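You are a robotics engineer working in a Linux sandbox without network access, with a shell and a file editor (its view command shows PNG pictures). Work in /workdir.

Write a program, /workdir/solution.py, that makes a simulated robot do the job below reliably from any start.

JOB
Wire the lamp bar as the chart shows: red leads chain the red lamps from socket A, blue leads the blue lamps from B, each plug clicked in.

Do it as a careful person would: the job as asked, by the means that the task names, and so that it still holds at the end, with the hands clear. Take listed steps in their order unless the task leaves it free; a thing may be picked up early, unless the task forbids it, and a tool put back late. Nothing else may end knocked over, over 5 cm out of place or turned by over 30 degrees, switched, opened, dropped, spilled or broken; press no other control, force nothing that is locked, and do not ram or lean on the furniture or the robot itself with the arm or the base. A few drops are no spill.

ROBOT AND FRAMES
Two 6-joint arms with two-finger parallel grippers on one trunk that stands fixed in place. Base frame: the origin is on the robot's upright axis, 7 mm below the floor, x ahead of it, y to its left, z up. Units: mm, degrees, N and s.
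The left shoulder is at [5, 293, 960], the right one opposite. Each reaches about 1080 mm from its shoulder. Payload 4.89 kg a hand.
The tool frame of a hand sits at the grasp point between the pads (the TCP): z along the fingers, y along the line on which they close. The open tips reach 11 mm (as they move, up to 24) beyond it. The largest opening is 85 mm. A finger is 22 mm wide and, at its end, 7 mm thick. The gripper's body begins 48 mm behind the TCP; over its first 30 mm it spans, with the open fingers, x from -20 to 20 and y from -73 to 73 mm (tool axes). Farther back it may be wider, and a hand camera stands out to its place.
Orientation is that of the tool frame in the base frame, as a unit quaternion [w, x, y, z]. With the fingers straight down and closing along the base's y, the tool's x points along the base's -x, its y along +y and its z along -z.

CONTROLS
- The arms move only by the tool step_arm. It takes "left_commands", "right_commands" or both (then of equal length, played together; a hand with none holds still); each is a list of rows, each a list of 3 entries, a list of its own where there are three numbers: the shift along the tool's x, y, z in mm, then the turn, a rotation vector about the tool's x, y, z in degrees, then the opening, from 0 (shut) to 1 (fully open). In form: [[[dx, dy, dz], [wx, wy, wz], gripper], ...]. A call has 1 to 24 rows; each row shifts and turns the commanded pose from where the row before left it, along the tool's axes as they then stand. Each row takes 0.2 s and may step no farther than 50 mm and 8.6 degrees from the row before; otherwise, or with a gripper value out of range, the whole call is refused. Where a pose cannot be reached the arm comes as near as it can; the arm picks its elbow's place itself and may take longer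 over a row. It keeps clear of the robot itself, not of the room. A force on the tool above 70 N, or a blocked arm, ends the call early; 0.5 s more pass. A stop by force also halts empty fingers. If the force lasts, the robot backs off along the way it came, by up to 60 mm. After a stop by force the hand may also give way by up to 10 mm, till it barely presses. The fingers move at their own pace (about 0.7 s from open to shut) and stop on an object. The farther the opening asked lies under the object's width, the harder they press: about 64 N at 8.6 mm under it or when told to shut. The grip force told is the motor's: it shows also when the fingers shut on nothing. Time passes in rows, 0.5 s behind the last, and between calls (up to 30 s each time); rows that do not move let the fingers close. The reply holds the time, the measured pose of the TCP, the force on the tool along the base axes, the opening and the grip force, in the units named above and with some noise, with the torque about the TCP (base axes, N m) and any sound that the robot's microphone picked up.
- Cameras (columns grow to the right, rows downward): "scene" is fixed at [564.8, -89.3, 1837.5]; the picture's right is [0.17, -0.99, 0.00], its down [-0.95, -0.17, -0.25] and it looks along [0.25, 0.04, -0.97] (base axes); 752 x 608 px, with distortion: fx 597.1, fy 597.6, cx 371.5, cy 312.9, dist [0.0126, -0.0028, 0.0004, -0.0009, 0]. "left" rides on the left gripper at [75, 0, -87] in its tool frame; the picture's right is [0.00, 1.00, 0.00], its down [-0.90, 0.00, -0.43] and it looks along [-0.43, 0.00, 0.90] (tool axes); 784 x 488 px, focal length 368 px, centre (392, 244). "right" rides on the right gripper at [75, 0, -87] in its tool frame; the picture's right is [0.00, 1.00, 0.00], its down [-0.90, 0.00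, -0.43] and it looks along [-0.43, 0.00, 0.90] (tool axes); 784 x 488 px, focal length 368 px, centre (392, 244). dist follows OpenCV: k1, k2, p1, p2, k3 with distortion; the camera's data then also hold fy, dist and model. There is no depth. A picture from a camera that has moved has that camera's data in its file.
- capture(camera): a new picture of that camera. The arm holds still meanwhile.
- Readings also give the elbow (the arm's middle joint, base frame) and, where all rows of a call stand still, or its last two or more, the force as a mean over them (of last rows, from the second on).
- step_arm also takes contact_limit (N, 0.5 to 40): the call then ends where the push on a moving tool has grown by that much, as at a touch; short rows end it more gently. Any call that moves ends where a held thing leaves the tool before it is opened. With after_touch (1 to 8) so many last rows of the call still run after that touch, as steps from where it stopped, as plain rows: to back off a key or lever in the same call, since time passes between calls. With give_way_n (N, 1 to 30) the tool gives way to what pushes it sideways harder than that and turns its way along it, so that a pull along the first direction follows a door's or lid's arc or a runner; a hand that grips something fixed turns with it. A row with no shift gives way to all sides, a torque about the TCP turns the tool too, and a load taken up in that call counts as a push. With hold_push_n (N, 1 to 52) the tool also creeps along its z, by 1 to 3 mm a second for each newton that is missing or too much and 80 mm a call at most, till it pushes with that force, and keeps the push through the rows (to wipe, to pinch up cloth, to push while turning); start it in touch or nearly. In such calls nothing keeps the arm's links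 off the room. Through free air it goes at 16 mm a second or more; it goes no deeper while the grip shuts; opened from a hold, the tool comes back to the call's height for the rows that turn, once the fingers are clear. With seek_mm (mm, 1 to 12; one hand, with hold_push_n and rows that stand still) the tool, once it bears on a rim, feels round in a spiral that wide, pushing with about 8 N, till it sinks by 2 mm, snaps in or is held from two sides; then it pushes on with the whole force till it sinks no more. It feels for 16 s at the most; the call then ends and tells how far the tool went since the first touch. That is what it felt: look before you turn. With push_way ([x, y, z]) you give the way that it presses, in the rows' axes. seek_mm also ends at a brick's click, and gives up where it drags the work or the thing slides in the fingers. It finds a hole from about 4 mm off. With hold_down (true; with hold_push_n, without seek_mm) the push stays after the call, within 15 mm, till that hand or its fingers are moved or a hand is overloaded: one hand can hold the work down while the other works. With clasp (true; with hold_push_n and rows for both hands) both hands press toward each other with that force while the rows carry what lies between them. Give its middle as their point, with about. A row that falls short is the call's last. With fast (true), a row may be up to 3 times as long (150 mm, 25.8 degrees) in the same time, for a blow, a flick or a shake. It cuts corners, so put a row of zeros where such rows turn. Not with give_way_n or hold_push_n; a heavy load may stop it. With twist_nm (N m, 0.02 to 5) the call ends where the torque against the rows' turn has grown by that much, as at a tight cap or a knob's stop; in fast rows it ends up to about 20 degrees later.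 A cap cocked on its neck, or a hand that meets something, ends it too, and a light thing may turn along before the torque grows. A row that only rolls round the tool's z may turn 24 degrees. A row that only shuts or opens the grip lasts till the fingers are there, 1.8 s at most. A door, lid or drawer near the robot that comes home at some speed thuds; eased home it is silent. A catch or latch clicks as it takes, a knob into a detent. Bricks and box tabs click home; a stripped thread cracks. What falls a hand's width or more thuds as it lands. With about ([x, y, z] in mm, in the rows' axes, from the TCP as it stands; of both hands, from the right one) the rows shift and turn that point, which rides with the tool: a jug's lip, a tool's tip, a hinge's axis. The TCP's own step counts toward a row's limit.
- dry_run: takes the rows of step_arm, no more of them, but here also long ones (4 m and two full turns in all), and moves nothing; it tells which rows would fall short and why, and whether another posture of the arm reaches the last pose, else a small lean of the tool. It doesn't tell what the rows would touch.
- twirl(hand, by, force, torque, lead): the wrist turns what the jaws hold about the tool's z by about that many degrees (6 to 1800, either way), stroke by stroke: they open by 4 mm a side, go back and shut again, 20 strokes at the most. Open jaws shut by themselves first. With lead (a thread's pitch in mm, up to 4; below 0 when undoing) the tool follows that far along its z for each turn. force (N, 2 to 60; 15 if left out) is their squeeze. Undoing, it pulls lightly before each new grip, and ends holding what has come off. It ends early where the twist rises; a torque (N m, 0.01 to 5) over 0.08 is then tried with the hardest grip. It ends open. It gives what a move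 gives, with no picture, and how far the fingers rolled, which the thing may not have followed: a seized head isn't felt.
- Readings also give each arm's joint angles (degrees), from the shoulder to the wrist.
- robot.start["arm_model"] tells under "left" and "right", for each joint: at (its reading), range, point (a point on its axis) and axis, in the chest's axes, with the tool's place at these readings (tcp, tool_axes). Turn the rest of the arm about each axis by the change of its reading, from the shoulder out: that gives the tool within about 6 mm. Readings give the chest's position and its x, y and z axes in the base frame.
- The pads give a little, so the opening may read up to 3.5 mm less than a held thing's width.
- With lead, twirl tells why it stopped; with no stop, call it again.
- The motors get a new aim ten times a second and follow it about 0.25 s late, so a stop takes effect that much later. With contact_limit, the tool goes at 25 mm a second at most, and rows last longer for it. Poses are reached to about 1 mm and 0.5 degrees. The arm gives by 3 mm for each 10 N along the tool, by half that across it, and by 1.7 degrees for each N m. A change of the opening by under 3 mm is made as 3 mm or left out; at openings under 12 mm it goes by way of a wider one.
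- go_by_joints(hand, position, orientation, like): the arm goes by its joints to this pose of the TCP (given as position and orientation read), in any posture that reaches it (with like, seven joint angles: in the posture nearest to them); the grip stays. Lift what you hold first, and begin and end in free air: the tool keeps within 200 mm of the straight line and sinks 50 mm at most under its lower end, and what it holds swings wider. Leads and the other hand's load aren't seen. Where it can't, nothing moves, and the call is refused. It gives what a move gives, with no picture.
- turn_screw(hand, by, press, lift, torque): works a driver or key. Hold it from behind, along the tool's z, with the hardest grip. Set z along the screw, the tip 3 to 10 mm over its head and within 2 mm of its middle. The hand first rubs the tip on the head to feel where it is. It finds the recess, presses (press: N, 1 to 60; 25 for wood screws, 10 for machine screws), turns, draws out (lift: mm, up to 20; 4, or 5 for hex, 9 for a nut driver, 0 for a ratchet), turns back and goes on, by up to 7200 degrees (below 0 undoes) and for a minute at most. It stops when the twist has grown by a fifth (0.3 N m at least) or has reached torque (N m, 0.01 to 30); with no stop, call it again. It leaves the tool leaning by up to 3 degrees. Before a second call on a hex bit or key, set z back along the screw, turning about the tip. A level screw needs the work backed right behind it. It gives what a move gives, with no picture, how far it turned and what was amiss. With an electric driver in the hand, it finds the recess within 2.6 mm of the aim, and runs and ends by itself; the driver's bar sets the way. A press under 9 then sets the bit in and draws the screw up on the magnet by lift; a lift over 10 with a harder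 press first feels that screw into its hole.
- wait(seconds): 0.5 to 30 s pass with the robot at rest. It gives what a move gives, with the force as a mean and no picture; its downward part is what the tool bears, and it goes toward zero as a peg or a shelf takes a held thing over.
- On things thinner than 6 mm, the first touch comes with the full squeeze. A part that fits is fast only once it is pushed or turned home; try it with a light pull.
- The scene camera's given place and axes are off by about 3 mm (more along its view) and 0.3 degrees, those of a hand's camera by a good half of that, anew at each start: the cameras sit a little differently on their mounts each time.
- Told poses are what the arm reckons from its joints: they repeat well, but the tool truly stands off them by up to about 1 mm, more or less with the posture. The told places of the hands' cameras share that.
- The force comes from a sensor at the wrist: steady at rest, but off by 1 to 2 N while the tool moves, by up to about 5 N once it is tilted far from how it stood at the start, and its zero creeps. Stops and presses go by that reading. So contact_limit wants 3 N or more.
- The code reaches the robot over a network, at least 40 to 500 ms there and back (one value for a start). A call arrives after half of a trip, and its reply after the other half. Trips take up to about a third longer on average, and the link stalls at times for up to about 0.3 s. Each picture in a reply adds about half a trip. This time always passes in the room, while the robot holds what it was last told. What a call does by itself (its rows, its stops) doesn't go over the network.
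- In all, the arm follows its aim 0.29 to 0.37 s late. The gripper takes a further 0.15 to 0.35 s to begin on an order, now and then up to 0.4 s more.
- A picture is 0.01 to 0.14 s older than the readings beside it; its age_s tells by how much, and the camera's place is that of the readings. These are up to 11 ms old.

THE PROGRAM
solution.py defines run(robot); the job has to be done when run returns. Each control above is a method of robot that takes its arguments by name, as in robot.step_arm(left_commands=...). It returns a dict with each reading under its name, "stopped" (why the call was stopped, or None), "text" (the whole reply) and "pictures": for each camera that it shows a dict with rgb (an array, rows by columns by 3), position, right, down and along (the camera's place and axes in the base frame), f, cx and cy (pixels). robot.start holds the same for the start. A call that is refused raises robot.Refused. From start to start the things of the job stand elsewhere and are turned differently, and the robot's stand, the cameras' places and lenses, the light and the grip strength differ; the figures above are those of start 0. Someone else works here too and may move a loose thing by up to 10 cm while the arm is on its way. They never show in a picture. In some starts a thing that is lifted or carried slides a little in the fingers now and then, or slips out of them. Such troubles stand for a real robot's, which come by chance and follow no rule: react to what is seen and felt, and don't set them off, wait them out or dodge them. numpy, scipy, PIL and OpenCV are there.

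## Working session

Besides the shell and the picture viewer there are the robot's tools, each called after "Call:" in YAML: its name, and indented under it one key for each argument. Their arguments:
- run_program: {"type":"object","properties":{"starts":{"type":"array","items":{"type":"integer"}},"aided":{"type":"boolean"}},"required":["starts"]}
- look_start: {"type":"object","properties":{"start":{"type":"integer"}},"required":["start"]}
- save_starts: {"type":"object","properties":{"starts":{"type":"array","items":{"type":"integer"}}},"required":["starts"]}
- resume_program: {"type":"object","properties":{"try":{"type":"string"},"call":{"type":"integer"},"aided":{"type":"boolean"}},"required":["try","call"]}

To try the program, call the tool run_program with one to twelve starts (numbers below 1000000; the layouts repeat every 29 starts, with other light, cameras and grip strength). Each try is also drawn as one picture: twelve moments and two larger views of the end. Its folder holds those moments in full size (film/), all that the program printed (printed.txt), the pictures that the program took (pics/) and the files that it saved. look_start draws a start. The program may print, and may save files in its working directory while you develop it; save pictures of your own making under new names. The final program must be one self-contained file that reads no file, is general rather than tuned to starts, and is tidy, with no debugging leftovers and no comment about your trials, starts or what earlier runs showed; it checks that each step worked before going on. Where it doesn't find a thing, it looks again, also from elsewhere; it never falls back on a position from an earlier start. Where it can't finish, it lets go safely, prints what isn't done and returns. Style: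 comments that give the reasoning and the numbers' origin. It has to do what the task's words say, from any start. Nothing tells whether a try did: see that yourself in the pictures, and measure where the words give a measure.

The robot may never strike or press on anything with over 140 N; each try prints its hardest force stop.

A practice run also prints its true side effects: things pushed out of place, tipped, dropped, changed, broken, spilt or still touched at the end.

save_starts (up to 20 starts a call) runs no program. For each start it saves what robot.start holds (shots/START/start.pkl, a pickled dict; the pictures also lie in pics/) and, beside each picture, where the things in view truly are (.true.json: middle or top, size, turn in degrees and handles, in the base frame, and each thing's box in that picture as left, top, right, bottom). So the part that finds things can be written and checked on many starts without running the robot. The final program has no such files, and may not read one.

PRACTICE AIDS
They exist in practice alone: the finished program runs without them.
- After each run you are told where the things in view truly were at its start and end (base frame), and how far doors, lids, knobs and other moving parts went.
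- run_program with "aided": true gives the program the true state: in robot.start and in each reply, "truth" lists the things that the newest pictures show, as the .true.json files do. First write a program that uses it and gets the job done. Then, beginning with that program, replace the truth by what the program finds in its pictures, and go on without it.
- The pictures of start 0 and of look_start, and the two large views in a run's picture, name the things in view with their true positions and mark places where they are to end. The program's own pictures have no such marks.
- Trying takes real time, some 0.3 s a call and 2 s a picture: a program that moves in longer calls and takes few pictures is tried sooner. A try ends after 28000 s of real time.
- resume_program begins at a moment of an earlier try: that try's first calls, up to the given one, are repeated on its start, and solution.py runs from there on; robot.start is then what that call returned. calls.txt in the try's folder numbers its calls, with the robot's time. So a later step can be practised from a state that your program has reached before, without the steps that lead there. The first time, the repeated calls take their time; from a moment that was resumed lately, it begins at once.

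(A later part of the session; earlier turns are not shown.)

Call:
run_program:
  starts: [1015,2031,3048,4064,5081,6098,7115,8132,9149,10165,29017,290018]

```text
start 1015: the program ran to its end; ended at 608 s after 358 calls; force stops 0; side effects: none; picture: runs/029_start1015/film.png
truly, at the start (base frame, mm): red plug lead middle [679.0, 164.0, 751.0]; red barrel plug middle [767.0, 126.0, 754.0], turned -131.0 degrees; red barrel plug middle [729.0, 102.0, 754.0], turned -111.0 degrees; red plug lead middle [727.0, -59.0, 752.0]; red barrel plug middle [809.0, -16.0, 754.0], turned -83.0 degrees; red barrel plug middle [817.0, -76.0, 754.0], turned -78.0 degrees; red plug lead middle [741.0, -308.0, 750.0]; red barrel plug middle [793.0, -237.0, 754.0], turned -69.0 degrees; red barrel plug middle [828.0, -283.0, 754.0], turned -36.0 degrees; blue plug lead middle [723.0, 127.0, 750.0]; blue barrel plug middle [808.0, 171.0, 754.0], turned -87.0 degrees; blue barrel plug middle [809.0, 86.0, 754.0], turned -102.0 degrees; blue plug lead middle [727.0, -119.0, 750.0]; blue barrel plug middle [816.0, -131.0, 754.0], turned -115.0 degrees; blue barrel plug middle [802.0, -159.0, 754.0], turned -99.0 degrees; blue plug lead middle [664.0, -474.0, 750.0]
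truly, at the end (base frame, mm): red plug lead middle [797.0, 171.0, 770.0]; red barrel plug middle [885.0, 215.0, 782.0], turned -95.0 degrees; red barrel plug middle [875.0, 111.0, 783.0], turned -95.0 degrees; red plug lead middle [786.0, 3.0, 770.0]; red barrel plug middle [871.0, 69.0, 783.0], turned -95.0 degrees; red barrel plug middle [857.0, -78.0, 783.0], turned -96.0 degrees; red plug lead middle [768.0, -184.0, 771.0]; red barrel plug middle [853.0, -120.0, 783.0], turned -95.0 degrees; red barrel plug middle [840.0, -267.0, 782.0], turned -96.0 degrees; blue plug lead middle [796.0, 98.0, 770.0]; blue barrel plug middle [880.0, 173.0, 783.0], turned -95.0 degrees; blue barrel plug middle [866.0, 17.0, 782.0], turned -96.0 degrees; blue plug lead middle [776.0, -92.0, 771.0]; blue barrel plug middle [863.0, -26.0, 783.0], turned -95.0 degrees; blue barrel plug middle [849.0, -173.0, 783.0], turned -96.0 degrees; blue plug lead middle [758.0, -280.0, 772.0]
All six leads are wired and clicked in.

start 2031: the program ran to its end; ended at 711 s after 398 calls; force stops 0; side effects: none; picture: runs/029_start2031/film.png
truly, at the start (base frame, mm): red plug lead middle [663.0, 327.0, 746.0]; red barrel plug middle [726.0, 401.0, 750.0], turned -59.0 degrees; red barrel plug middle [756.0, 327.0, 750.0], turned -63.0 degrees; red plug lead middle [687.0, 141.0, 746.0]; red barrel plug middle [787.0, 194.0, 750.0], turned -79.0 degrees; red barrel plug middle [750.0, 89.0, 750.0], turned -71.0 degrees; red plug lead middle [721.0, -74.0, 748.0]; red barrel plug middle [810.0, -29.0, 750.0], turned -77.0 degrees; red barrel plug middle [800.0, -85.0, 750.0], turned -69.0 degrees; blue plug lead middle [729.0, 251.0, 746.0]; blue barrel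 plug middle [786.0, 305.0, 750.0], turned -72.0 degrees; blue barrel plug middle [820.0, 283.0, 750.0], turned -54.0 degrees; blue plug lead middle [722.0, -36.0, 746.0]; blue barrel plug middle [800.0, 15.0, 750.0], turned -77.0 degrees; blue barrel plug middle [814.0, -49.0, 750.0], turned -77.0 degrees; blue plug lead middle [742.0, -225.0, 746.0]
truly, at the end (base frame, mm): red plug lead middle [752.0, 354.0, 766.0]; red barrel plug middle [834.0, 409.0, 779.0], turned -87.0 degrees; red barrel plug middle [839.0, 305.0, 779.0], turned -87.0 degrees; red plug lead middle [766.0, 189.0, 764.0]; red barrel plug middle [841.0, 263.0, 779.0], turned -87.0 degrees; red barrel plug middle [848.0, 115.0, 779.0], turned -87.0 degrees; red plug lead middle [774.0, -5.0, 768.0]; red barrel plug middle [850.0, 73.0, 779.0], turned -87.0 degrees; red barrel plug middle [857.0, -75.0, 779.0], turned -88.0 degrees; blue plug lead middle [761.0, 285.0, 769.0]; blue barrel plug middle [836.0, 367.0, 779.0], turned -87.0 degrees; blue barrel plug middle [843.0, 210.0, 779.0], turned -88.0 degrees; blue plug lead middle [769.0, 89.0, 766.0]; blue barrel plug middle [845.0, 168.0, 779.0], turned -87.0 degrees; blue barrel plug middle [852.0, 20.0, 779.0], turned -87.0 degrees; blue plug lead middle [778.0, -100.0, 769.0]
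All six leads are wired and clicked in.

start 3048: the program ran to its end; ended at 694 s after 376 calls; force stops 0; side effects: none; picture: runs/029_start3048/film.png
truly, at the start (base frame, mm): red plug lead middle [465.0, 43.0, 750.0]; red barrel plug middle [434.0, 129.0, 752.0], turned 2.0 degrees; red barrel plug middle [488.0, 131.0, 752.0], turned -4.0 degrees; red plug lead middle [599.0, -70.0, 748.0]; red barrel plug middle [655.0, 2.0, 752.0], turned -59.0 degrees; red barrel plug middle [689.0, -48.0, 752.0], turned -58.0 degrees; red plug lead middle [683.0, -234.0, 747.0]; red barrel plug middle [709.0, -138.0, 752.0], turned -33.0 degrees; red barrel plug middle [767.0, -196.0, 752.0], turned -40.0 degrees; blue plug lead middle [521.0, 22.0, 748.0]; blue barrel plug middle [561.0, 94.0, 752.0], turned -69.0 degrees; blue barrel plug middle [613.0, 59.0, 752.0], turned -49.0 degrees; blue plug lead middle [742.0, -124.0, 748.0]; blue barrel plug middle [773.0, -39.0, 752.0], turned -36.0 degrees; blue barrel plug middle [826.0, -78.0, 752.0], turned -36.0 degrees; blue plug lead middle [817.0, -340.0, 747.0]
truly, at the end (base frame, mm): red plug lead middle [513.0, 103.0, 772.0]; red barrel plug middle [523.0, 203.0, 781.0], turned -38.0 degrees; red barrel plug middle [605.0, 138.0, 781.0], turned -39.0 degrees; red plug lead middle [646.0, 4.0, 767.0]; red barrel plug middle [638.0, 111.0, 781.0], turned -38.0 degrees; red barrel plug middle [752.0, 18.0, 781.0], turned -39.0 degrees; red plug lead middle [795.0, -116.0, 769.0]; red barrel plug middle [786.0, -7.0, 780.0], turned -39.0 degrees; red barrel plug middle [902.0, -100.0, 781.0], turned -39.0 degrees; blue plug lead middle [571.0, 66.0, 767.0]; blue barrel plug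 middle [556.0, 177.0, 781.0], turned -39.0 degrees; blue barrel plug middle [679.0, 78.0, 781.0], turned -39.0 degrees; blue plug lead middle [719.0, -54.0, 765.0]; blue barrel plug middle [712.0, 52.0, 781.0], turned -38.0 degrees; blue barrel plug middle [827.0, -40.0, 781.0], turned -39.0 degrees; blue plug lead middle [870.0, -176.0, 767.0]
All six leads are wired and clicked in.

start 4064: the program ran to its end; ended at 617 s after 365 calls; force stops 0; side effects: none; picture: runs/029_start4064/film.png
truly, at the start (base frame, mm): red plug lead middle [724.0, 245.0, 736.0]; red barrel plug middle [818.0, 207.0, 740.0], turned -123.0 degrees; red barrel plug middle [775.0, 196.0, 740.0], turned -113.0 degrees; red plug lead middle [750.0, 7.0, 740.0]; red barrel plug middle [789.0, -36.0, 740.0], turned -139.0 degrees; red barrel plug middle [844.0, -20.0, 741.0], turned -121.0 degrees; red plug lead middle [759.0, -234.0, 736.0]; red barrel plug middle [852.0, -251.0, 740.0], turned -112.0 degrees; red barrel plug middle [823.0, -290.0, 740.0], turned -109.0 degrees; blue plug lead middle [728.0, 85.0, 736.0]; blue barrel plug middle [823.0, 102.0, 740.0], turned -96.0 degrees; blue barrel plug middle [804.0, 66.0, 740.0], turned -74.0 degrees; blue plug lead middle [752.0, -208.0, 738.0]; blue barrel plug middle [787.0, -132.0, 740.0], turned -52.0 degrees; blue barrel plug middle [857.0, -188.0, 740.0], turned -73.0 degrees; blue plug lead middle [711.0, -416.0, 736.0]
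truly, at the end (base frame, mm): red plug lead middle [805.0, 153.0, 758.0]; red barrel plug middle [886.0, 212.0, 769.0], turned -88.0 degrees; red barrel plug middle [890.0, 107.0, 769.0], turned -88.0 degrees; red plug lead middle [816.0, -12.0, 758.0]; red barrel plug middle [891.0, 65.0, 769.0], turned -87.0 degrees; red barrel plug middle [896.0, -83.0, 769.0], turned -89.0 degrees; red plug lead middle [821.0, -202.0, 758.0]; red barrel plug middle [897.0, -125.0, 769.0], turned -88.0 degrees; red barrel plug middle [903.0, -273.0, 769.0], turned -88.0 degrees; blue plug lead middle [812.0, 88.0, 756.0]; blue barrel plug middle [887.0, 170.0, 769.0], turned -88.0 degrees; blue barrel plug middle [893.0, 12.0, 769.0], turned -88.0 degrees; blue plug lead middle [817.0, -106.0, 758.0]; blue barrel plug middle [895.0, -30.0, 769.0], turned -88.0 degrees; blue barrel plug middle [900.0, -178.0, 769.0], turned -88.0 degrees; blue plug lead middle [824.0, -296.0, 759.0]
All six leads are wired and clicked in.

start 5081: the program ran to its end; ended at 751 s after 414 calls; force stops 0; side effects: none; picture: runs/029_start5081/film.png
truly, at the start (base frame, mm): red plug lead middle [651.0, 356.0, 735.0]; red barrel plug middle [732.0, 372.0, 739.0], turned -100.0 degrees; red barrel plug middle [742.0, 328.0, 739.0], turned -99.0 degrees; red plug lead middle [723.0, 3.0, 736.0]; red barrel plug middle [746.0, 97.0, 739.0], turned -36.0 degrees; red barrel plug middle [819.0, 33.0, 739.0], turned -57.0 degrees; red plug lead middle [664.0, -136.0, 736.0]; red barrel plug middle [762.0, -140.0, 739.0], turned -104.0 degrees; red barrel plug middle [712.0, -219.0, 739.0], turned -133.0 degrees; blue plug lead middle [661.0, 181.0, 736.0]; blue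 barrel plug middle [725.0, 240.0, 739.0], turned -71.0 degrees; blue barrel plug middle [760.0, 175.0, 739.0], turned -87.0 degrees; blue plug lead middle [713.0, -75.0, 736.0]; blue barrel plug middle [793.0, -68.0, 739.0], turned -105.0 degrees; blue barrel plug middle [805.0, -90.0, 739.0], turned -87.0 degrees; blue plug lead middle [665.0, -282.0, 736.0]
truly, at the end (base frame, mm): red plug lead middle [778.0, 272.0, 757.0]; red barrel plug middle [864.0, 318.0, 768.0], turned -94.0 degrees; red barrel plug middle [858.0, 213.0, 768.0], turned -93.0 degrees; red plug lead middle [772.0, 101.0, 757.0]; red barrel plug middle [855.0, 171.0, 768.0], turned -93.0 degrees; red barrel plug middle [847.0, 24.0, 768.0], turned -93.0 degrees; red plug lead middle [762.0, -82.0, 755.0]; red barrel plug middle [845.0, -18.0, 768.0], turned -93.0 degrees; red barrel plug middle [836.0, -165.0, 768.0], turned -96.0 degrees; blue plug lead middle [779.0, 201.0, 755.0]; blue barrel plug middle [862.0, 276.0, 768.0], turned -93.0 degrees; blue barrel plug middle [853.0, 119.0, 768.0], turned -94.0 degrees; blue plug lead middle [767.0, 1.0, 756.0]; blue barrel plug middle [850.0, 76.0, 768.0], turned -93.0 degrees; blue barrel plug middle [841.0, -71.0, 768.0], turned -93.0 degrees; blue plug lead middle [755.0, -183.0, 758.0]
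All six leads are wired and clicked in.

start 6098: the program ran to its end; ended at 727 s after 427 calls; force stops 0; side effects: none; picture: runs/029_start6098/film.png
truly, at the start (base frame, mm): red plug lead middle [658.0, 297.0, 734.0]; red barrel plug middle [764.0, 259.0, 738.0], turned -114.0 degrees; red barrel plug middle [652.0, 205.0, 738.0], turned -164.0 degrees; red plug lead middle [700.0, -47.0, 734.0]; red barrel plug middle [773.0, 14.0, 738.0], turned -61.0 degrees; red barrel plug middle [793.0, -61.0, 738.0], turned -80.0 degrees; red plug lead middle [674.0, -184.0, 734.0]; red barrel plug middle [764.0, -209.0, 738.0], turned -126.0 degrees; red barrel plug middle [725.0, -262.0, 738.0], turned -126.0 degrees; blue plug lead middle [698.0, 125.0, 734.0]; blue barrel plug middle [781.0, 178.0, 738.0], turned -79.0 degrees; blue barrel plug middle [787.0, 77.0, 738.0], turned -97.0 degrees; blue plug lead middle [691.0, -68.0, 736.0]; blue barrel plug middle [773.0, -106.0, 739.0], turned -138.0 degrees; blue barrel plug middle [742.0, -140.0, 738.0], turned -130.0 degrees; blue plug lead middle [608.0, -318.0, 734.0]
truly, at the end (base frame, mm): red plug lead middle [753.0, 199.0, 753.0]; red barrel plug middle [840.0, 250.0, 766.0], turned -94.0 degrees; red barrel plug middle [832.0, 146.0, 767.0], turned -94.0 degrees; red plug lead middle [746.0, 36.0, 754.0]; red barrel plug middle [829.0, 103.0, 767.0], turned -94.0 degrees; red barrel plug middle [819.0, -44.0, 767.0], turned -94.0 degrees; red plug lead middle [732.0, -159.0, 757.0]; red barrel plug middle [816.0, -86.0, 767.0], turned -94.0 degrees; red barrel plug middle [805.0, -234.0, 766.0], turned -94.0 degrees; blue plug lead middle [754.0, 135.0, 753.0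]; blue barrel plug middle [837.0, 208.0, 767.0], turned -94.0 degrees; blue barrel plug middle [826.0, 51.0, 767.0], turned -95.0 degrees; blue plug lead middle [738.0, -62.0, 753.0]; blue barrel plug middle [823.0, 9.0, 767.0], turned -93.0 degrees; blue barrel plug middle [812.0, -139.0, 767.0], turned -95.0 degrees; blue plug lead middle [731.0, -232.0, 758.0]
All six leads are wired and clicked in.

start 7115: the program ran to its end; ended at 752 s after 406 calls; force stops 0; side effects: none; picture: runs/029_start7115/film.png
truly, at the start (base frame, mm): red plug lead middle [589.0, 279.0, 737.0]; red barrel plug middle [686.0, 272.0, 742.0], turned -97.0 degrees; red barrel plug middle [651.0, 222.0, 742.0], turned -108.0 degrees; red plug lead middle [683.0, 82.0, 738.0]; red barrel plug middle [773.0, 33.0, 742.0], turned -132.0 degrees; red barrel plug middle [709.0, 8.0, 742.0], turned -152.0 degrees; red plug lead middle [599.0, -239.0, 738.0]; red barrel plug middle [647.0, -134.0, 742.0], turned -44.0 degrees; red barrel plug middle [696.0, -270.0, 742.0], turned -69.0 degrees; blue plug lead middle [689.0, 109.0, 740.0]; blue barrel plug middle [765.0, 174.0, 742.0], turned -70.0 degrees; blue barrel plug middle [780.0, 84.0, 743.0], turned -77.0 degrees; blue plug lead middle [702.0, -200.0, 738.0]; blue barrel plug middle [781.0, -180.0, 742.0], turned -100.0 degrees; blue barrel plug middle [794.0, -207.0, 742.0], turned -76.0 degrees; blue plug lead middle [684.0, -383.0, 738.0]
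truly, at the end (base frame, mm): red plug lead middle [720.0, 198.0, 759.0]; red barrel plug middle [802.0, 249.0, 771.0], turned -89.0 degrees; red barrel plug middle [804.0, 144.0, 771.0], turned -89.0 degrees; red plug lead middle [728.0, 23.0, 759.0]; red barrel plug middle [805.0, 102.0, 771.0], turned -88.0 degrees; red barrel plug middle [808.0, -46.0, 771.0], turned -90.0 degrees; red plug lead middle [732.0, -162.0, 757.0]; red barrel plug middle [809.0, -88.0, 771.0], turned -89.0 degrees; red barrel plug middle [811.0, -236.0, 771.0], turned -89.0 degrees; blue plug lead middle [727.0, 127.0, 758.0]; blue barrel plug middle [803.0, 207.0, 771.0], turned -89.0 degrees; blue barrel plug middle [806.0, 49.0, 771.0], turned -89.0 degrees; blue plug lead middle [729.0, -72.0, 760.0]; blue barrel plug middle [807.0, 7.0, 771.0], turned -89.0 degrees; blue barrel plug middle [810.0, -141.0, 771.0], turned -89.0 degrees; blue plug lead middle [732.0, -260.0, 760.0]
All six leads are wired and clicked in.

start 8132: the program ran to its end; ended at 840 s after 402 calls; force stops 0; side effects: none; picture: runs/029_start8132/film.png
truly, at the start (base frame, mm): red plug lead middle [619.0, 215.0, 746.0]; red barrel plug middle [678.0, 274.0, 751.0], turned -78.0 degrees; red barrel plug middle [716.0, 225.0, 751.0], turned -61.0 degrees; red plug lead middle [658.0, 44.0, 747.0]; red barrel plug middle [749.0, 61.0, 751.0], turned -100.0 degrees; red barrel plug middle [737.0, -4.0, 751.0], turned -100.0 degrees; red plug lead middle [627.0, -184.0, 747.0]; red barrel plug middle [713.0, -182.0, 751.0], turned -107.0 degrees; red barrel plug middle [711.0, -219.0, 751.0], turned -103.0 degrees; blue plug lead middle [597.0, 89.0, 747.0]; blue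 barrel plug middle [696.0, 94.0, 751.0], turned -103.0 degrees; blue barrel plug middle [663.0, 34.0, 751.0], turned -101.0 degrees; blue plug lead middle [659.0, -86.0, 747.0]; blue barrel plug middle [749.0, -86.0, 751.0], turned -112.0 degrees; blue barrel plug middle [737.0, -115.0, 751.0], turned -84.0 degrees; blue plug lead middle [627.0, -268.0, 747.0]
truly, at the end (base frame, mm): red plug lead middle [755.0, 222.0, 766.0]; red barrel plug middle [844.0, 263.0, 780.0], turned -97.0 degrees; red barrel plug middle [831.0, 158.0, 780.0], turned -97.0 degrees; red plug lead middle [739.0, 53.0, 766.0]; red barrel plug middle [826.0, 117.0, 779.0], turned -97.0 degrees; red barrel plug middle [808.0, -30.0, 780.0], turned -97.0 degrees; red plug lead middle [715.0, -136.0, 769.0]; red barrel plug middle [803.0, -72.0, 780.0], turned -97.0 degrees; red barrel plug middle [786.0, -219.0, 780.0], turned -97.0 degrees; blue plug lead middle [751.0, 152.0, 769.0]; blue barrel plug middle [839.0, 221.0, 780.0], turned -97.0 degrees; blue barrel plug middle [820.0, 64.0, 779.0], turned -97.0 degrees; blue plug lead middle [726.0, -42.0, 768.0]; blue barrel plug middle [815.0, 22.0, 780.0], turned -97.0 degrees; blue barrel plug middle [797.0, -124.0, 780.0], turned -97.0 degrees; blue plug lead middle [703.0, -231.0, 770.0]
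All six leads are wired and clicked in.

start 9149: the program ran to its end; ended at 775 s after 360 calls; force stops 0; side effects: none; picture: runs/029_start9149/film.png
truly, at the start (base frame, mm): red plug lead middle [705.0, 315.0, 744.0]; red barrel plug middle [780.0, 373.0, 748.0], turned -80.0 degrees; red barrel plug middle [800.0, 278.0, 748.0], turned -89.0 degrees; red plug lead middle [709.0, 97.0, 744.0]; red barrel plug middle [798.0, 121.0, 748.0], turned -95.0 degrees; red barrel plug middle [793.0, 56.0, 748.0], turned -95.0 degrees; red plug lead middle [712.0, -127.0, 744.0]; red barrel plug middle [779.0, -85.0, 748.0], turned -95.0 degrees; red barrel plug middle [804.0, -112.0, 748.0], turned -59.0 degrees; blue plug lead middle [673.0, 163.0, 746.0]; blue barrel plug middle [743.0, 226.0, 748.0], turned -78.0 degrees; blue barrel plug middle [762.0, 166.0, 749.0], turned -58.0 degrees; blue plug lead middle [687.0, -41.0, 744.0]; blue barrel plug middle [768.0, -9.0, 748.0], turned -76.0 degrees; blue barrel plug middle [777.0, -44.0, 748.0], turned -78.0 degrees; blue plug lead middle [681.0, -217.0, 744.0]
truly, at the end (base frame, mm): red plug lead middle [747.0, 301.0, 761.0]; red barrel plug middle [830.0, 354.0, 776.0], turned -90.0 degrees; red barrel plug middle [831.0, 249.0, 777.0], turned -90.0 degrees; red plug lead middle [752.0, 132.0, 766.0]; red barrel plug middle [831.0, 206.0, 777.0], turned -89.0 degrees; red barrel plug middle [831.0, 59.0, 777.0], turned -90.0 degrees; red plug lead middle [752.0, -59.0, 767.0]; red barrel plug middle [831.0, 16.0, 777.0], turned -89.0 degrees; red barrel plug middle [832.0, -131.0, 777.0], turned -90.0 degrees; blue plug lead middle [753.0, 231.0, 765.0]; blue barrel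 plug middle [831.0, 311.0, 777.0], turned -89.0 degrees; blue barrel plug middle [831.0, 154.0, 777.0], turned -90.0 degrees; blue plug lead middle [751.0, 38.0, 766.0]; blue barrel plug middle [831.0, 111.0, 777.0], turned -89.0 degrees; blue barrel plug middle [831.0, -36.0, 777.0], turned -90.0 degrees; blue plug lead middle [752.0, -155.0, 768.0]
All six leads are wired and clicked in.

start 10165: the program ran to its end; ended at 870 s after 423 calls; force stops 0; side effects: none; picture: runs/029_start10165/film.png
truly, at the start (base frame, mm): red plug lead middle [577.0, 284.0, 751.0]; red barrel plug middle [635.0, 384.0, 755.0], turned -63.0 degrees; red barrel plug middle [667.0, 240.0, 755.0], turned -60.0 degrees; red plug lead middle [640.0, 132.0, 752.0]; red barrel plug middle [718.0, 151.0, 755.0], turned -100.0 degrees; red barrel plug middle [731.0, 82.0, 755.0], turned -106.0 degrees; red plug lead middle [612.0, -170.0, 751.0]; red barrel plug middle [678.0, -105.0, 755.0], turned -44.0 degrees; red barrel plug middle [702.0, -170.0, 755.0], turned -70.0 degrees; blue plug lead middle [675.0, 320.0, 752.0]; blue barrel plug middle [742.0, 364.0, 755.0], turned -93.0 degrees; blue barrel plug middle [774.0, 318.0, 755.0], turned -73.0 degrees; blue plug lead middle [675.0, 1.0, 751.0]; blue barrel plug middle [760.0, 39.0, 755.0], turned -87.0 degrees; blue barrel plug middle [763.0, -27.0, 755.0], turned -87.0 degrees; blue plug lead middle [641.0, -286.0, 752.0]
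truly, at the end (base frame, mm): red plug lead middle [706.0, 340.0, 767.0]; red barrel plug middle [786.0, 391.0, 784.0], turned -88.0 degrees; red barrel plug middle [790.0, 286.0, 784.0], turned -88.0 degrees; red plug lead middle [715.0, 170.0, 772.0]; red barrel plug middle [791.0, 244.0, 784.0], turned -88.0 degrees; red barrel plug middle [797.0, 97.0, 784.0], turned -88.0 degrees; red plug lead middle [722.0, -21.0, 773.0]; red barrel plug middle [798.0, 54.0, 784.0], turned -87.0 degrees; red barrel plug middle [804.0, -93.0, 784.0], turned -88.0 degrees; blue plug lead middle [713.0, 266.0, 770.0]; blue barrel plug middle [787.0, 349.0, 784.0], turned -88.0 degrees; blue barrel plug middle [793.0, 192.0, 784.0], turned -89.0 degrees; blue plug lead middle [718.0, 72.0, 772.0]; blue barrel plug middle [795.0, 149.0, 784.0], turned -87.0 degrees; blue barrel plug middle [800.0, 2.0, 784.0], turned -88.0 degrees; blue plug lead middle [725.0, -119.0, 774.0]
All six leads are wired and clicked in.

start 29017: the program ran to its end; ended at 714 s after 413 calls; force stops 0; side effects: none; picture: runs/029_start29017/film.png
truly, at the start (base frame, mm): red plug lead middle [696.0, 254.0, 736.0]; red barrel plug middle [743.0, 341.0, 740.0], turned -53.0 degrees; red barrel plug middle [801.0, 244.0, 740.0], turned -77.0 degrees; red plug lead middle [703.0, 58.0, 736.0]; red barrel plug middle [771.0, 87.0, 740.0], turned -106.0 degrees; red barrel plug middle [802.0, 47.0, 740.0], turned -79.0 degrees; red plug lead middle [686.0, -105.0, 736.0]; red barrel plug middle [781.0, -74.0, 740.0], turned -95.0 degrees; red barrel plug middle [760.0, -164.0, 740.0], turned -97.0 degrees; blue plug lead middle [709.0, 161.0, 736.0]; blue barrel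 plug middle [787.0, 190.0, 740.0], turned -94.0 degrees; blue barrel plug middle [800.0, 157.0, 740.0], turned -72.0 degrees; blue plug lead middle [742.0, -59.0, 738.0]; blue barrel plug middle [824.0, -22.0, 740.0], turned -86.0 degrees; blue barrel plug middle [826.0, -77.0, 740.0], turned -60.0 degrees; blue plug lead middle [732.0, -255.0, 736.0]
truly, at the end (base frame, mm): red plug lead middle [761.0, 248.0, 755.0]; red barrel plug middle [842.0, 305.0, 769.0], turned -88.0 degrees; red barrel plug middle [846.0, 200.0, 769.0], turned -88.0 degrees; red plug lead middle [771.0, 80.0, 758.0]; red barrel plug middle [848.0, 158.0, 769.0], turned -87.0 degrees; red barrel plug middle [852.0, 10.0, 769.0], turned -88.0 degrees; red plug lead middle [779.0, -108.0, 756.0]; red barrel plug middle [855.0, -32.0, 769.0], turned -87.0 degrees; red barrel plug middle [861.0, -180.0, 769.0], turned -88.0 degrees; blue plug lead middle [768.0, 181.0, 757.0]; blue barrel plug middle [843.0, 263.0, 769.0], turned -87.0 degrees; blue barrel plug middle [850.0, 105.0, 769.0], turned -88.0 degrees; blue plug lead middle [775.0, -8.0, 761.0]; blue barrel plug middle [852.0, 63.0, 769.0], turned -87.0 degrees; blue barrel plug middle [857.0, -85.0, 769.0], turned -88.0 degrees; blue plug lead middle [782.0, -204.0, 759.0]
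All six leads are wired and clicked in.

start 290018: the program ran to its end; ended at 718 s after 434 calls; force stops 0; side effects: none; picture: runs/029_start290018/film.png
truly, at the start (base frame, mm): red plug lead middle [703.0, 211.0, 738.0]; red barrel plug middle [787.0, 244.0, 741.0], turned -69.0 degrees; red barrel plug middle [788.0, 166.0, 741.0], turned -104.0 degrees; red plug lead middle [694.0, 18.0, 737.0]; red barrel plug middle [791.0, 33.0, 741.0], turned -120.0 degrees; red barrel plug middle [758.0, -24.0, 741.0], turned -120.0 degrees; red plug lead middle [690.0, -254.0, 738.0]; red barrel plug middle [775.0, -198.0, 741.0], turned -59.0 degrees; red barrel plug middle [766.0, -263.0, 741.0], turned -56.0 degrees; blue plug lead middle [608.0, 90.0, 737.0]; blue barrel plug middle [695.0, 109.0, 741.0], turned -111.0 degrees; blue barrel plug middle [686.0, 20.0, 741.0], turned -114.0 degrees; blue plug lead middle [698.0, -167.0, 737.0]; blue barrel plug middle [685.0, -77.0, 741.0], turned -12.0 degrees; blue barrel plug middle [777.0, -106.0, 741.0], turned -58.0 degrees; blue plug lead middle [716.0, -403.0, 737.0]
truly, at the end (base frame, mm): red plug lead middle [753.0, 209.0, 756.0]; red barrel plug middle [838.0, 254.0, 770.0], turned -92.0 degrees; red barrel plug middle [834.0, 149.0, 770.0], turned -92.0 degrees; red plug lead middle [753.0, 24.0, 756.0]; red barrel plug middle [832.0, 107.0, 770.0], turned -92.0 degrees; red barrel plug middle [826.0, -40.0, 770.0], turned -93.0 degrees; red plug lead middle [742.0, -151.0, 757.0]; red barrel plug middle [824.0, -83.0, 770.0], turned -92.0 degrees; red barrel plug middle [817.0, -230.0, 770.0], turned -93.0 degrees; blue plug lead middle [755.0, 135.0, 760.0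]; blue barrel plug middle [836.0, 212.0, 770.0], turned -91.0 degrees; blue barrel plug middle [830.0, 54.0, 771.0], turned -93.0 degrees; blue plug lead middle [746.0, -60.0, 755.0]; blue barrel plug middle [828.0, 12.0, 770.0], turned -91.0 degrees; blue barrel plug middle [822.0, -135.0, 770.0], turned -93.0 degrees; blue plug lead middle [737.0, -248.0, 760.0]
Looking again: no click at socket 3 OUT
All six leads are wired and clicked in.
```

```bash
cd /workdir; md5sum solution.py /tmp/final_a.py; cat > dev/ends.py <<'E'
import glob,sys,cv2,numpy as np
T=[]
for d in sorted(glob.glob(f'/workdir/runs/{sys.argv[1]}_*'),key=lambda d:int(d.split('start')[-1])):
    F=sorted(glob.glob(d+'/pics/*.png'),key=lambda f:int(f.split('/')[-1].split('_')[0]))
    L=[f for f in F if 'left' in f][-4]; R=[f for f in F if 'right' in f][-1]
    im=np.hstack([cv2.resize(cv2.imread(f)[::-1,::-1][120:370,100:690],(400,170),interpolation=cv2.INTER_AREA) for f in (L,R)])
    cv2.putText(im,d.split('start')[-1],(5,162),0,0.6,(0,0,0),2); im[:,-3:]=255; T.append(im)
cv2.imwrite('/workdir/v/a.png',np.vstack([np.hstack(T[i:i+2]) for i in range(0,len(T),2)]))
E
python3 dev/ends.py 029; awk '{ if($4=="step_arm") n++; else { if(n>16) print "calls",$1-n,"to",$1-1,"n",n,"t",$2; n=0 } }' runs/029_start290018/calls.txt; ls runs/029_start290018/pics | grep png | sed 's/_.*//' | sort -n | awk 'NR>1&&$1-p>17{print p,$1}{p=$1}'
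```

```text
e941297e7aaf15797c060a750359e99f  solution.py
e941297e7aaf15797c060a750359e99f  /tmp/final_a.py
calls 262 to 310 n 49 t 524.5
106 126
299 352
```

View /workdir/v/a.png

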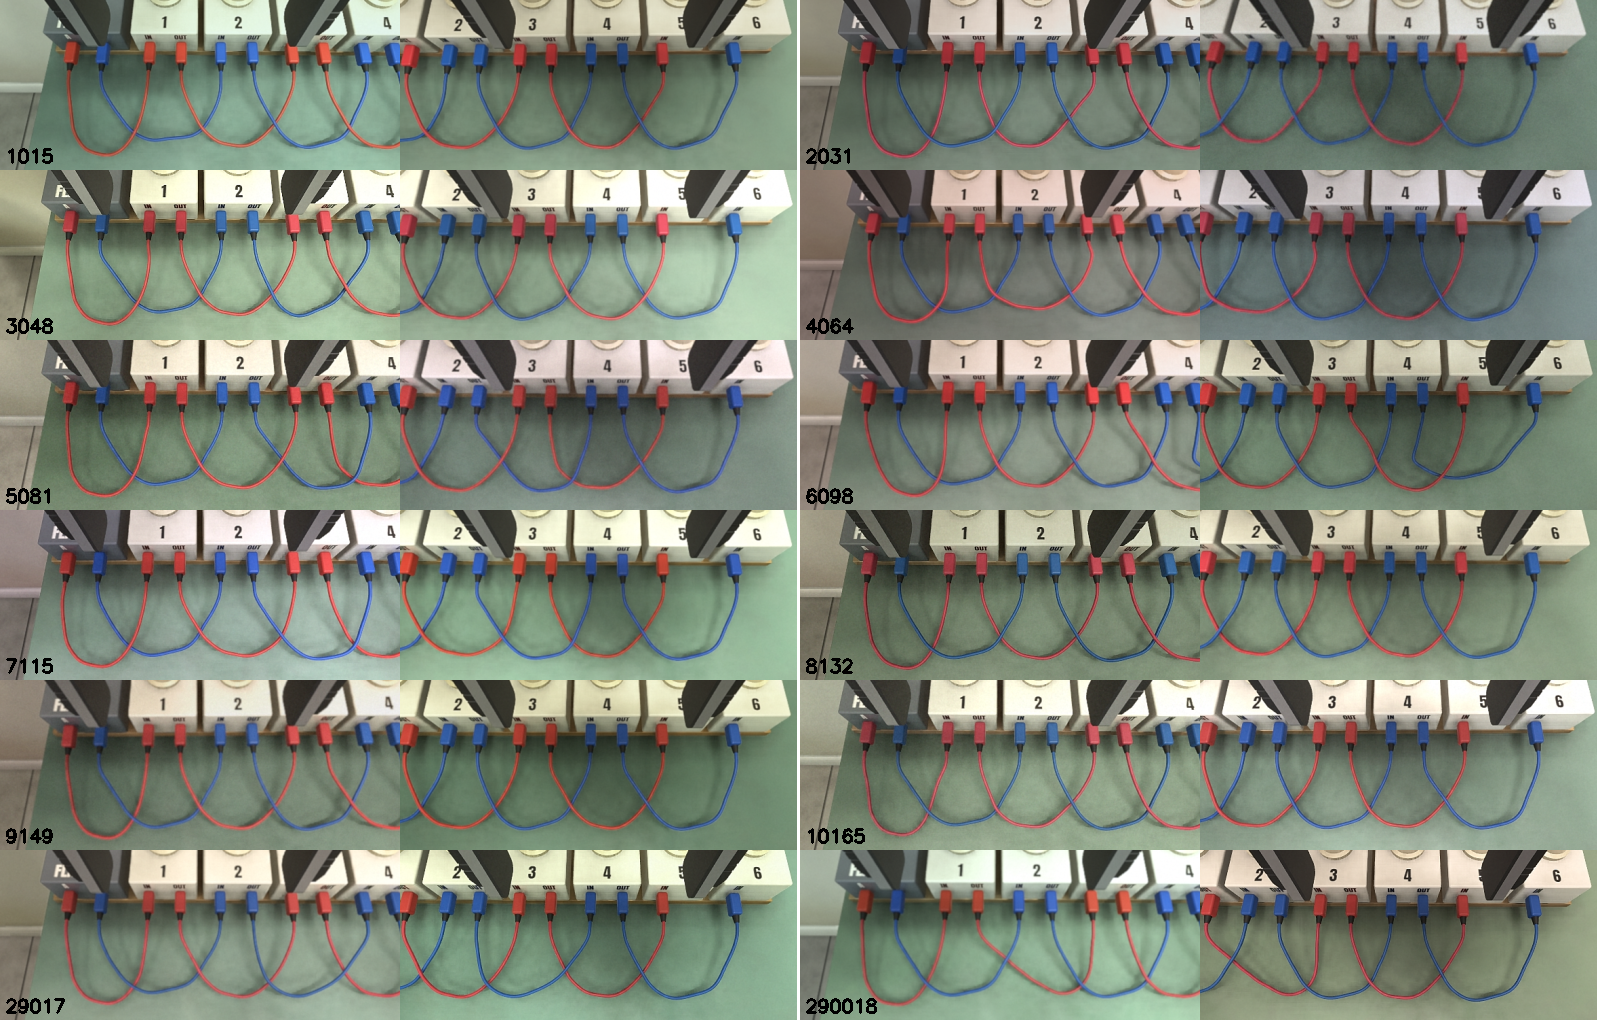

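```bash
cd /workdir && md5sum solution.py /tmp/final_a.py && wc -l solution.py && ls runs/029_start290018 && cat runs/029_start290018/printed.txt && ls runs/029_start290018/pics | tr '\n' ' ' && sed -n 250,360p runs/029_start290018/calls.txt | cut -c1-200
```

```text
e941297e7aaf15797c060a750359e99f  solution.py
e941297e7aaf15797c060a750359e99f  /tmp/final_a.py
1734 solution.py
calls.txt
film
film.png
pics
printed.txt
solution.py
Looking again: no click at socket 3 OUT
All six leads are wired and clicked in.
000_left.json 000_left.png 000_right.json 000_right.png 000_scene.json 000_scene.png 002_left.json 002_left.png 003_right.json 003_right.png 005_left.json 005_left.png 006_right.json 006_right.png 009_left.json 009_left.png 010_right.json 010_right.png 012_left.json 012_left.png 013_right.json 013_right.png 015_left.json 015_left.png 016_right.json 016_right.png 019_left.json 019_left.png 020_right.json 020_right.png 022_left.json 022_left.png 023_right.json 023_right.png 026_left.json 026_left.png 027_right.json 027_right.png 031_left.json 031_left.png 037_left.json 037_left.png 051_left.json 051_left.png 052_right.json 052_right.png 054_left.json 054_left.png 055_right.json 055_right.png 058_left.json 058_left.png 059_right.json 059_right.png 061_left.json 061_left.png 062_right.json 062_right.png 066_left.json 066_left.png 072_left.json 072_left.png 086_left.json 086_left.png 087_right.json 087_right.png 089_left.json 089_left.png 090_right.json 090_right.png 093_left.json 093_left.png 094_right.json 094_right.png 096_left.json 096_left.png 097_right.json 097_right.png 101_left.json 101_left.png 106_left.json 106_left.png 126_left.json 126_left.png 127_right.json 127_right.png 129_left.json 129_left.png 130_right.json 130_right.png 132_left.json 132_left.png 133_right.json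 133_right.png 135_left.json 135_left.png 136_right.json 136_right.png 140_right.json 140_right.png 145_right.json 145_right.png 157_left.json 157_left.png 158_right.json 158_right.png 161_left.json 161_left.png 162_right.json 162_right.png 164_left.json 164_left.png 165_right.json 165_right.png 167_left.json 167_left.png 168_right.json 168_right.png 172_left.json 172_left.png 176_left.json 176_left.png 189_left.json 189_left.png 190_right.json 190_right.png 192_left.json 192_left.png 193_right.json 193_right.png 195_left.json 195_left.png 196_right.json 196_right.png 198_left.json 198_left.png 199_right.json 199_right.png 203_left.json 203_left.png 207_left.json 207_left.png 220_left.json 220_left.png 221_right.json 221_right.png 223_left.json 223_left.png 224_right.json 224_right.png 226_left.json 226_left.png 227_right.json 227_right.png 229_left.json 229_left.png 230_right.json 230_right.png 234_left.json 234_left.png 238_left.json 238_left.png 250_left.json 250_left.png 251_right.json 251_right.png 254_left.json 254_left.png 255_right.json 255_right.png 257_left.json 257_left.png 258_right.json 258_right.png 260_left.json 260_left.png 261_right.json 261_right.png 264_right.json 264_right.png 269_right.json 269_right.png 281_left.json 281_left.png 282_right.json 282_right.png 284_left.json 284_left.png 285_right.json 285_right.png 287_left.json 287_left.png 288_right.json 288_right.png 290_left.json 290_left.png 291_right.json 291_right.png 294_right.json 294_right.png 299_right.json 299_right.png 352_left.json 352_left.png 353_right.json 353_right.png 355_left.json 355_left.png 356_right.json 356_right.png 358_left.json 358_left.png 359_right.json 359_right.png 361_left.json 361_left.png 362_right.json 362_right.png 365_right.json 365_right.png 370_right.json 370_right.png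 382_left.json 382_left.png 383_right.json 383_right.png 385_left.json 385_left.png 386_right.json 386_right.png 388_left.json 388_left.png 389_right.json 389_right.png 391_left.json 391_left.png 392_right.json 392_right.png 395_right.json 395_right.png 399_right.json 399_right.png 411_left.json 411_left.png 412_right.json 412_right.png 414_left.json 414_left.png 415_right.json 415_right.png 417_left.json 417_left.png 418_right.json 418_right.png 420_left.json 420_left.png 421_right.json 421_right.png 424_right.json 424_right.png 429_right.json 429_right.png 440_left.json 440_left.png 441_right.json 441_right.png 443_left.json 443_left.png 444_right.json 444_right.png 446_left.json 446_left.png 447_right.json 447_right.png 450_left.json 450_left.png 451_right.json 451_right.png 454_right.json 454_right.png 458_right.json 458_right.png 471_left.json 471_left.png 472_right.json 472_right.png 474_left.json 474_left.png 475_right.json 475_right.png 477_left.json 477_left.png 478_right.json 478_right.png 480_left.json 480_left.png 481_right.json 481_right.png 250 415.0 s capture
251 415.1 s capture
252 416.9 s step_arm
253 417.0 s capture
254 417.1 s capture
255 424.4 s step_arm
256 426.4 s step_arm
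257 426.4 s capture
258 429.3 s step_arm
259 430.8 s step_arm
260 439.6 s step_arm
261 439.6 s capture
262 440.5 s step_arm
263 442.3 s step_arm
264 444.1 s step_arm
265 445.9 s step_arm
266 447.8 s step_arm
267 449.4 s step_arm
268 450.2 s step_arm
269 452.0 s step_arm
270 453.9 s step_arm
271 455.7 s step_arm
272 457.5 s step_arm
273 458.9 s step_arm
274 459.9 s step_arm
275 461.8 s step_arm
276 463.6 s step_arm
277 465.4 s step_arm
278 467.2 s step_arm
279 468.6 s step_arm
280 469.6 s step_arm
281 471.4 s step_arm
282 473.3 s step_arm
283 475.1 s step_arm
284 476.9 s step_arm
285 478.3 s step_arm
286 479.4 s step_arm
287 481.2 s step_arm
288 483.0 s step_arm
289 484.8 s step_arm
290 486.6 s step_arm
291 488.1 s step_arm
292 489.1 s step_arm
293 490.9 s step_arm
294 492.7 s step_arm
295 494.5 s step_arm
296 496.3 s step_arm
297 497.8 s step_arm
298 498.8 s step_arm
299 500.6 s step_arm
300 502.4 s step_arm
301 504.2 s step_arm
302 506.1 s step_arm
303 507.5 s step_arm
304 509.3 s step_arm
305 510.9 s step_arm
306 512.0 s step_arm
307 515.0 s step_arm
308 516.4 s step_arm
309 521.9 s step_arm
310 524.5 s step_arm
311 524.5 s capture
312 524.6 s capture
313 526.6 s step_arm
314 526.7 s capture
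315 526.8 s capture
316 528.6 s step_arm
317 528.7 s capture
318 528.8 s capture
319 530.6 s step_arm
320 530.7 s capture
321 530.8 s capture
322 538.2 s step_arm
323 540.2 s step_arm
324 540.3 s capture
325 543.1 s step_arm
326 544.5 s step_arm
327 554.0 s step_arm
328 554.0 s capture
329 554.9 s step_arm
330 556.7 s step_arm
331 558.5 s step_arm
332 560.4 s step_arm
333 562.2 s step_arm
334 563.4 s step_arm
335 566.3 s step_arm
336 567.8 s step_arm
337 572.9 s step_arm
338 574.9 s step_arm
339 575.0 s capture
340 575.1 s capture
341 577.1 s step_arm
342 577.2 s capture
343 577.3 s capture
344 579.1 s step_arm
345 579.1 s capture
346 579.2 s capture
347 581.1 s step_arm
348 581.1 s capture
349 581.2 s capture
350 588.7 s step_arm
351 590.8 s step_arm
352 590.8 s capture
353 593.7 s step_arm
354 595.3 s step_arm
355 599.1 s step_arm
356 599.1 s capture
357 600.0 s step_arm
358 601.8 s step_arm
359 603.6 s step_arm
360 605.5 s step_arm
```

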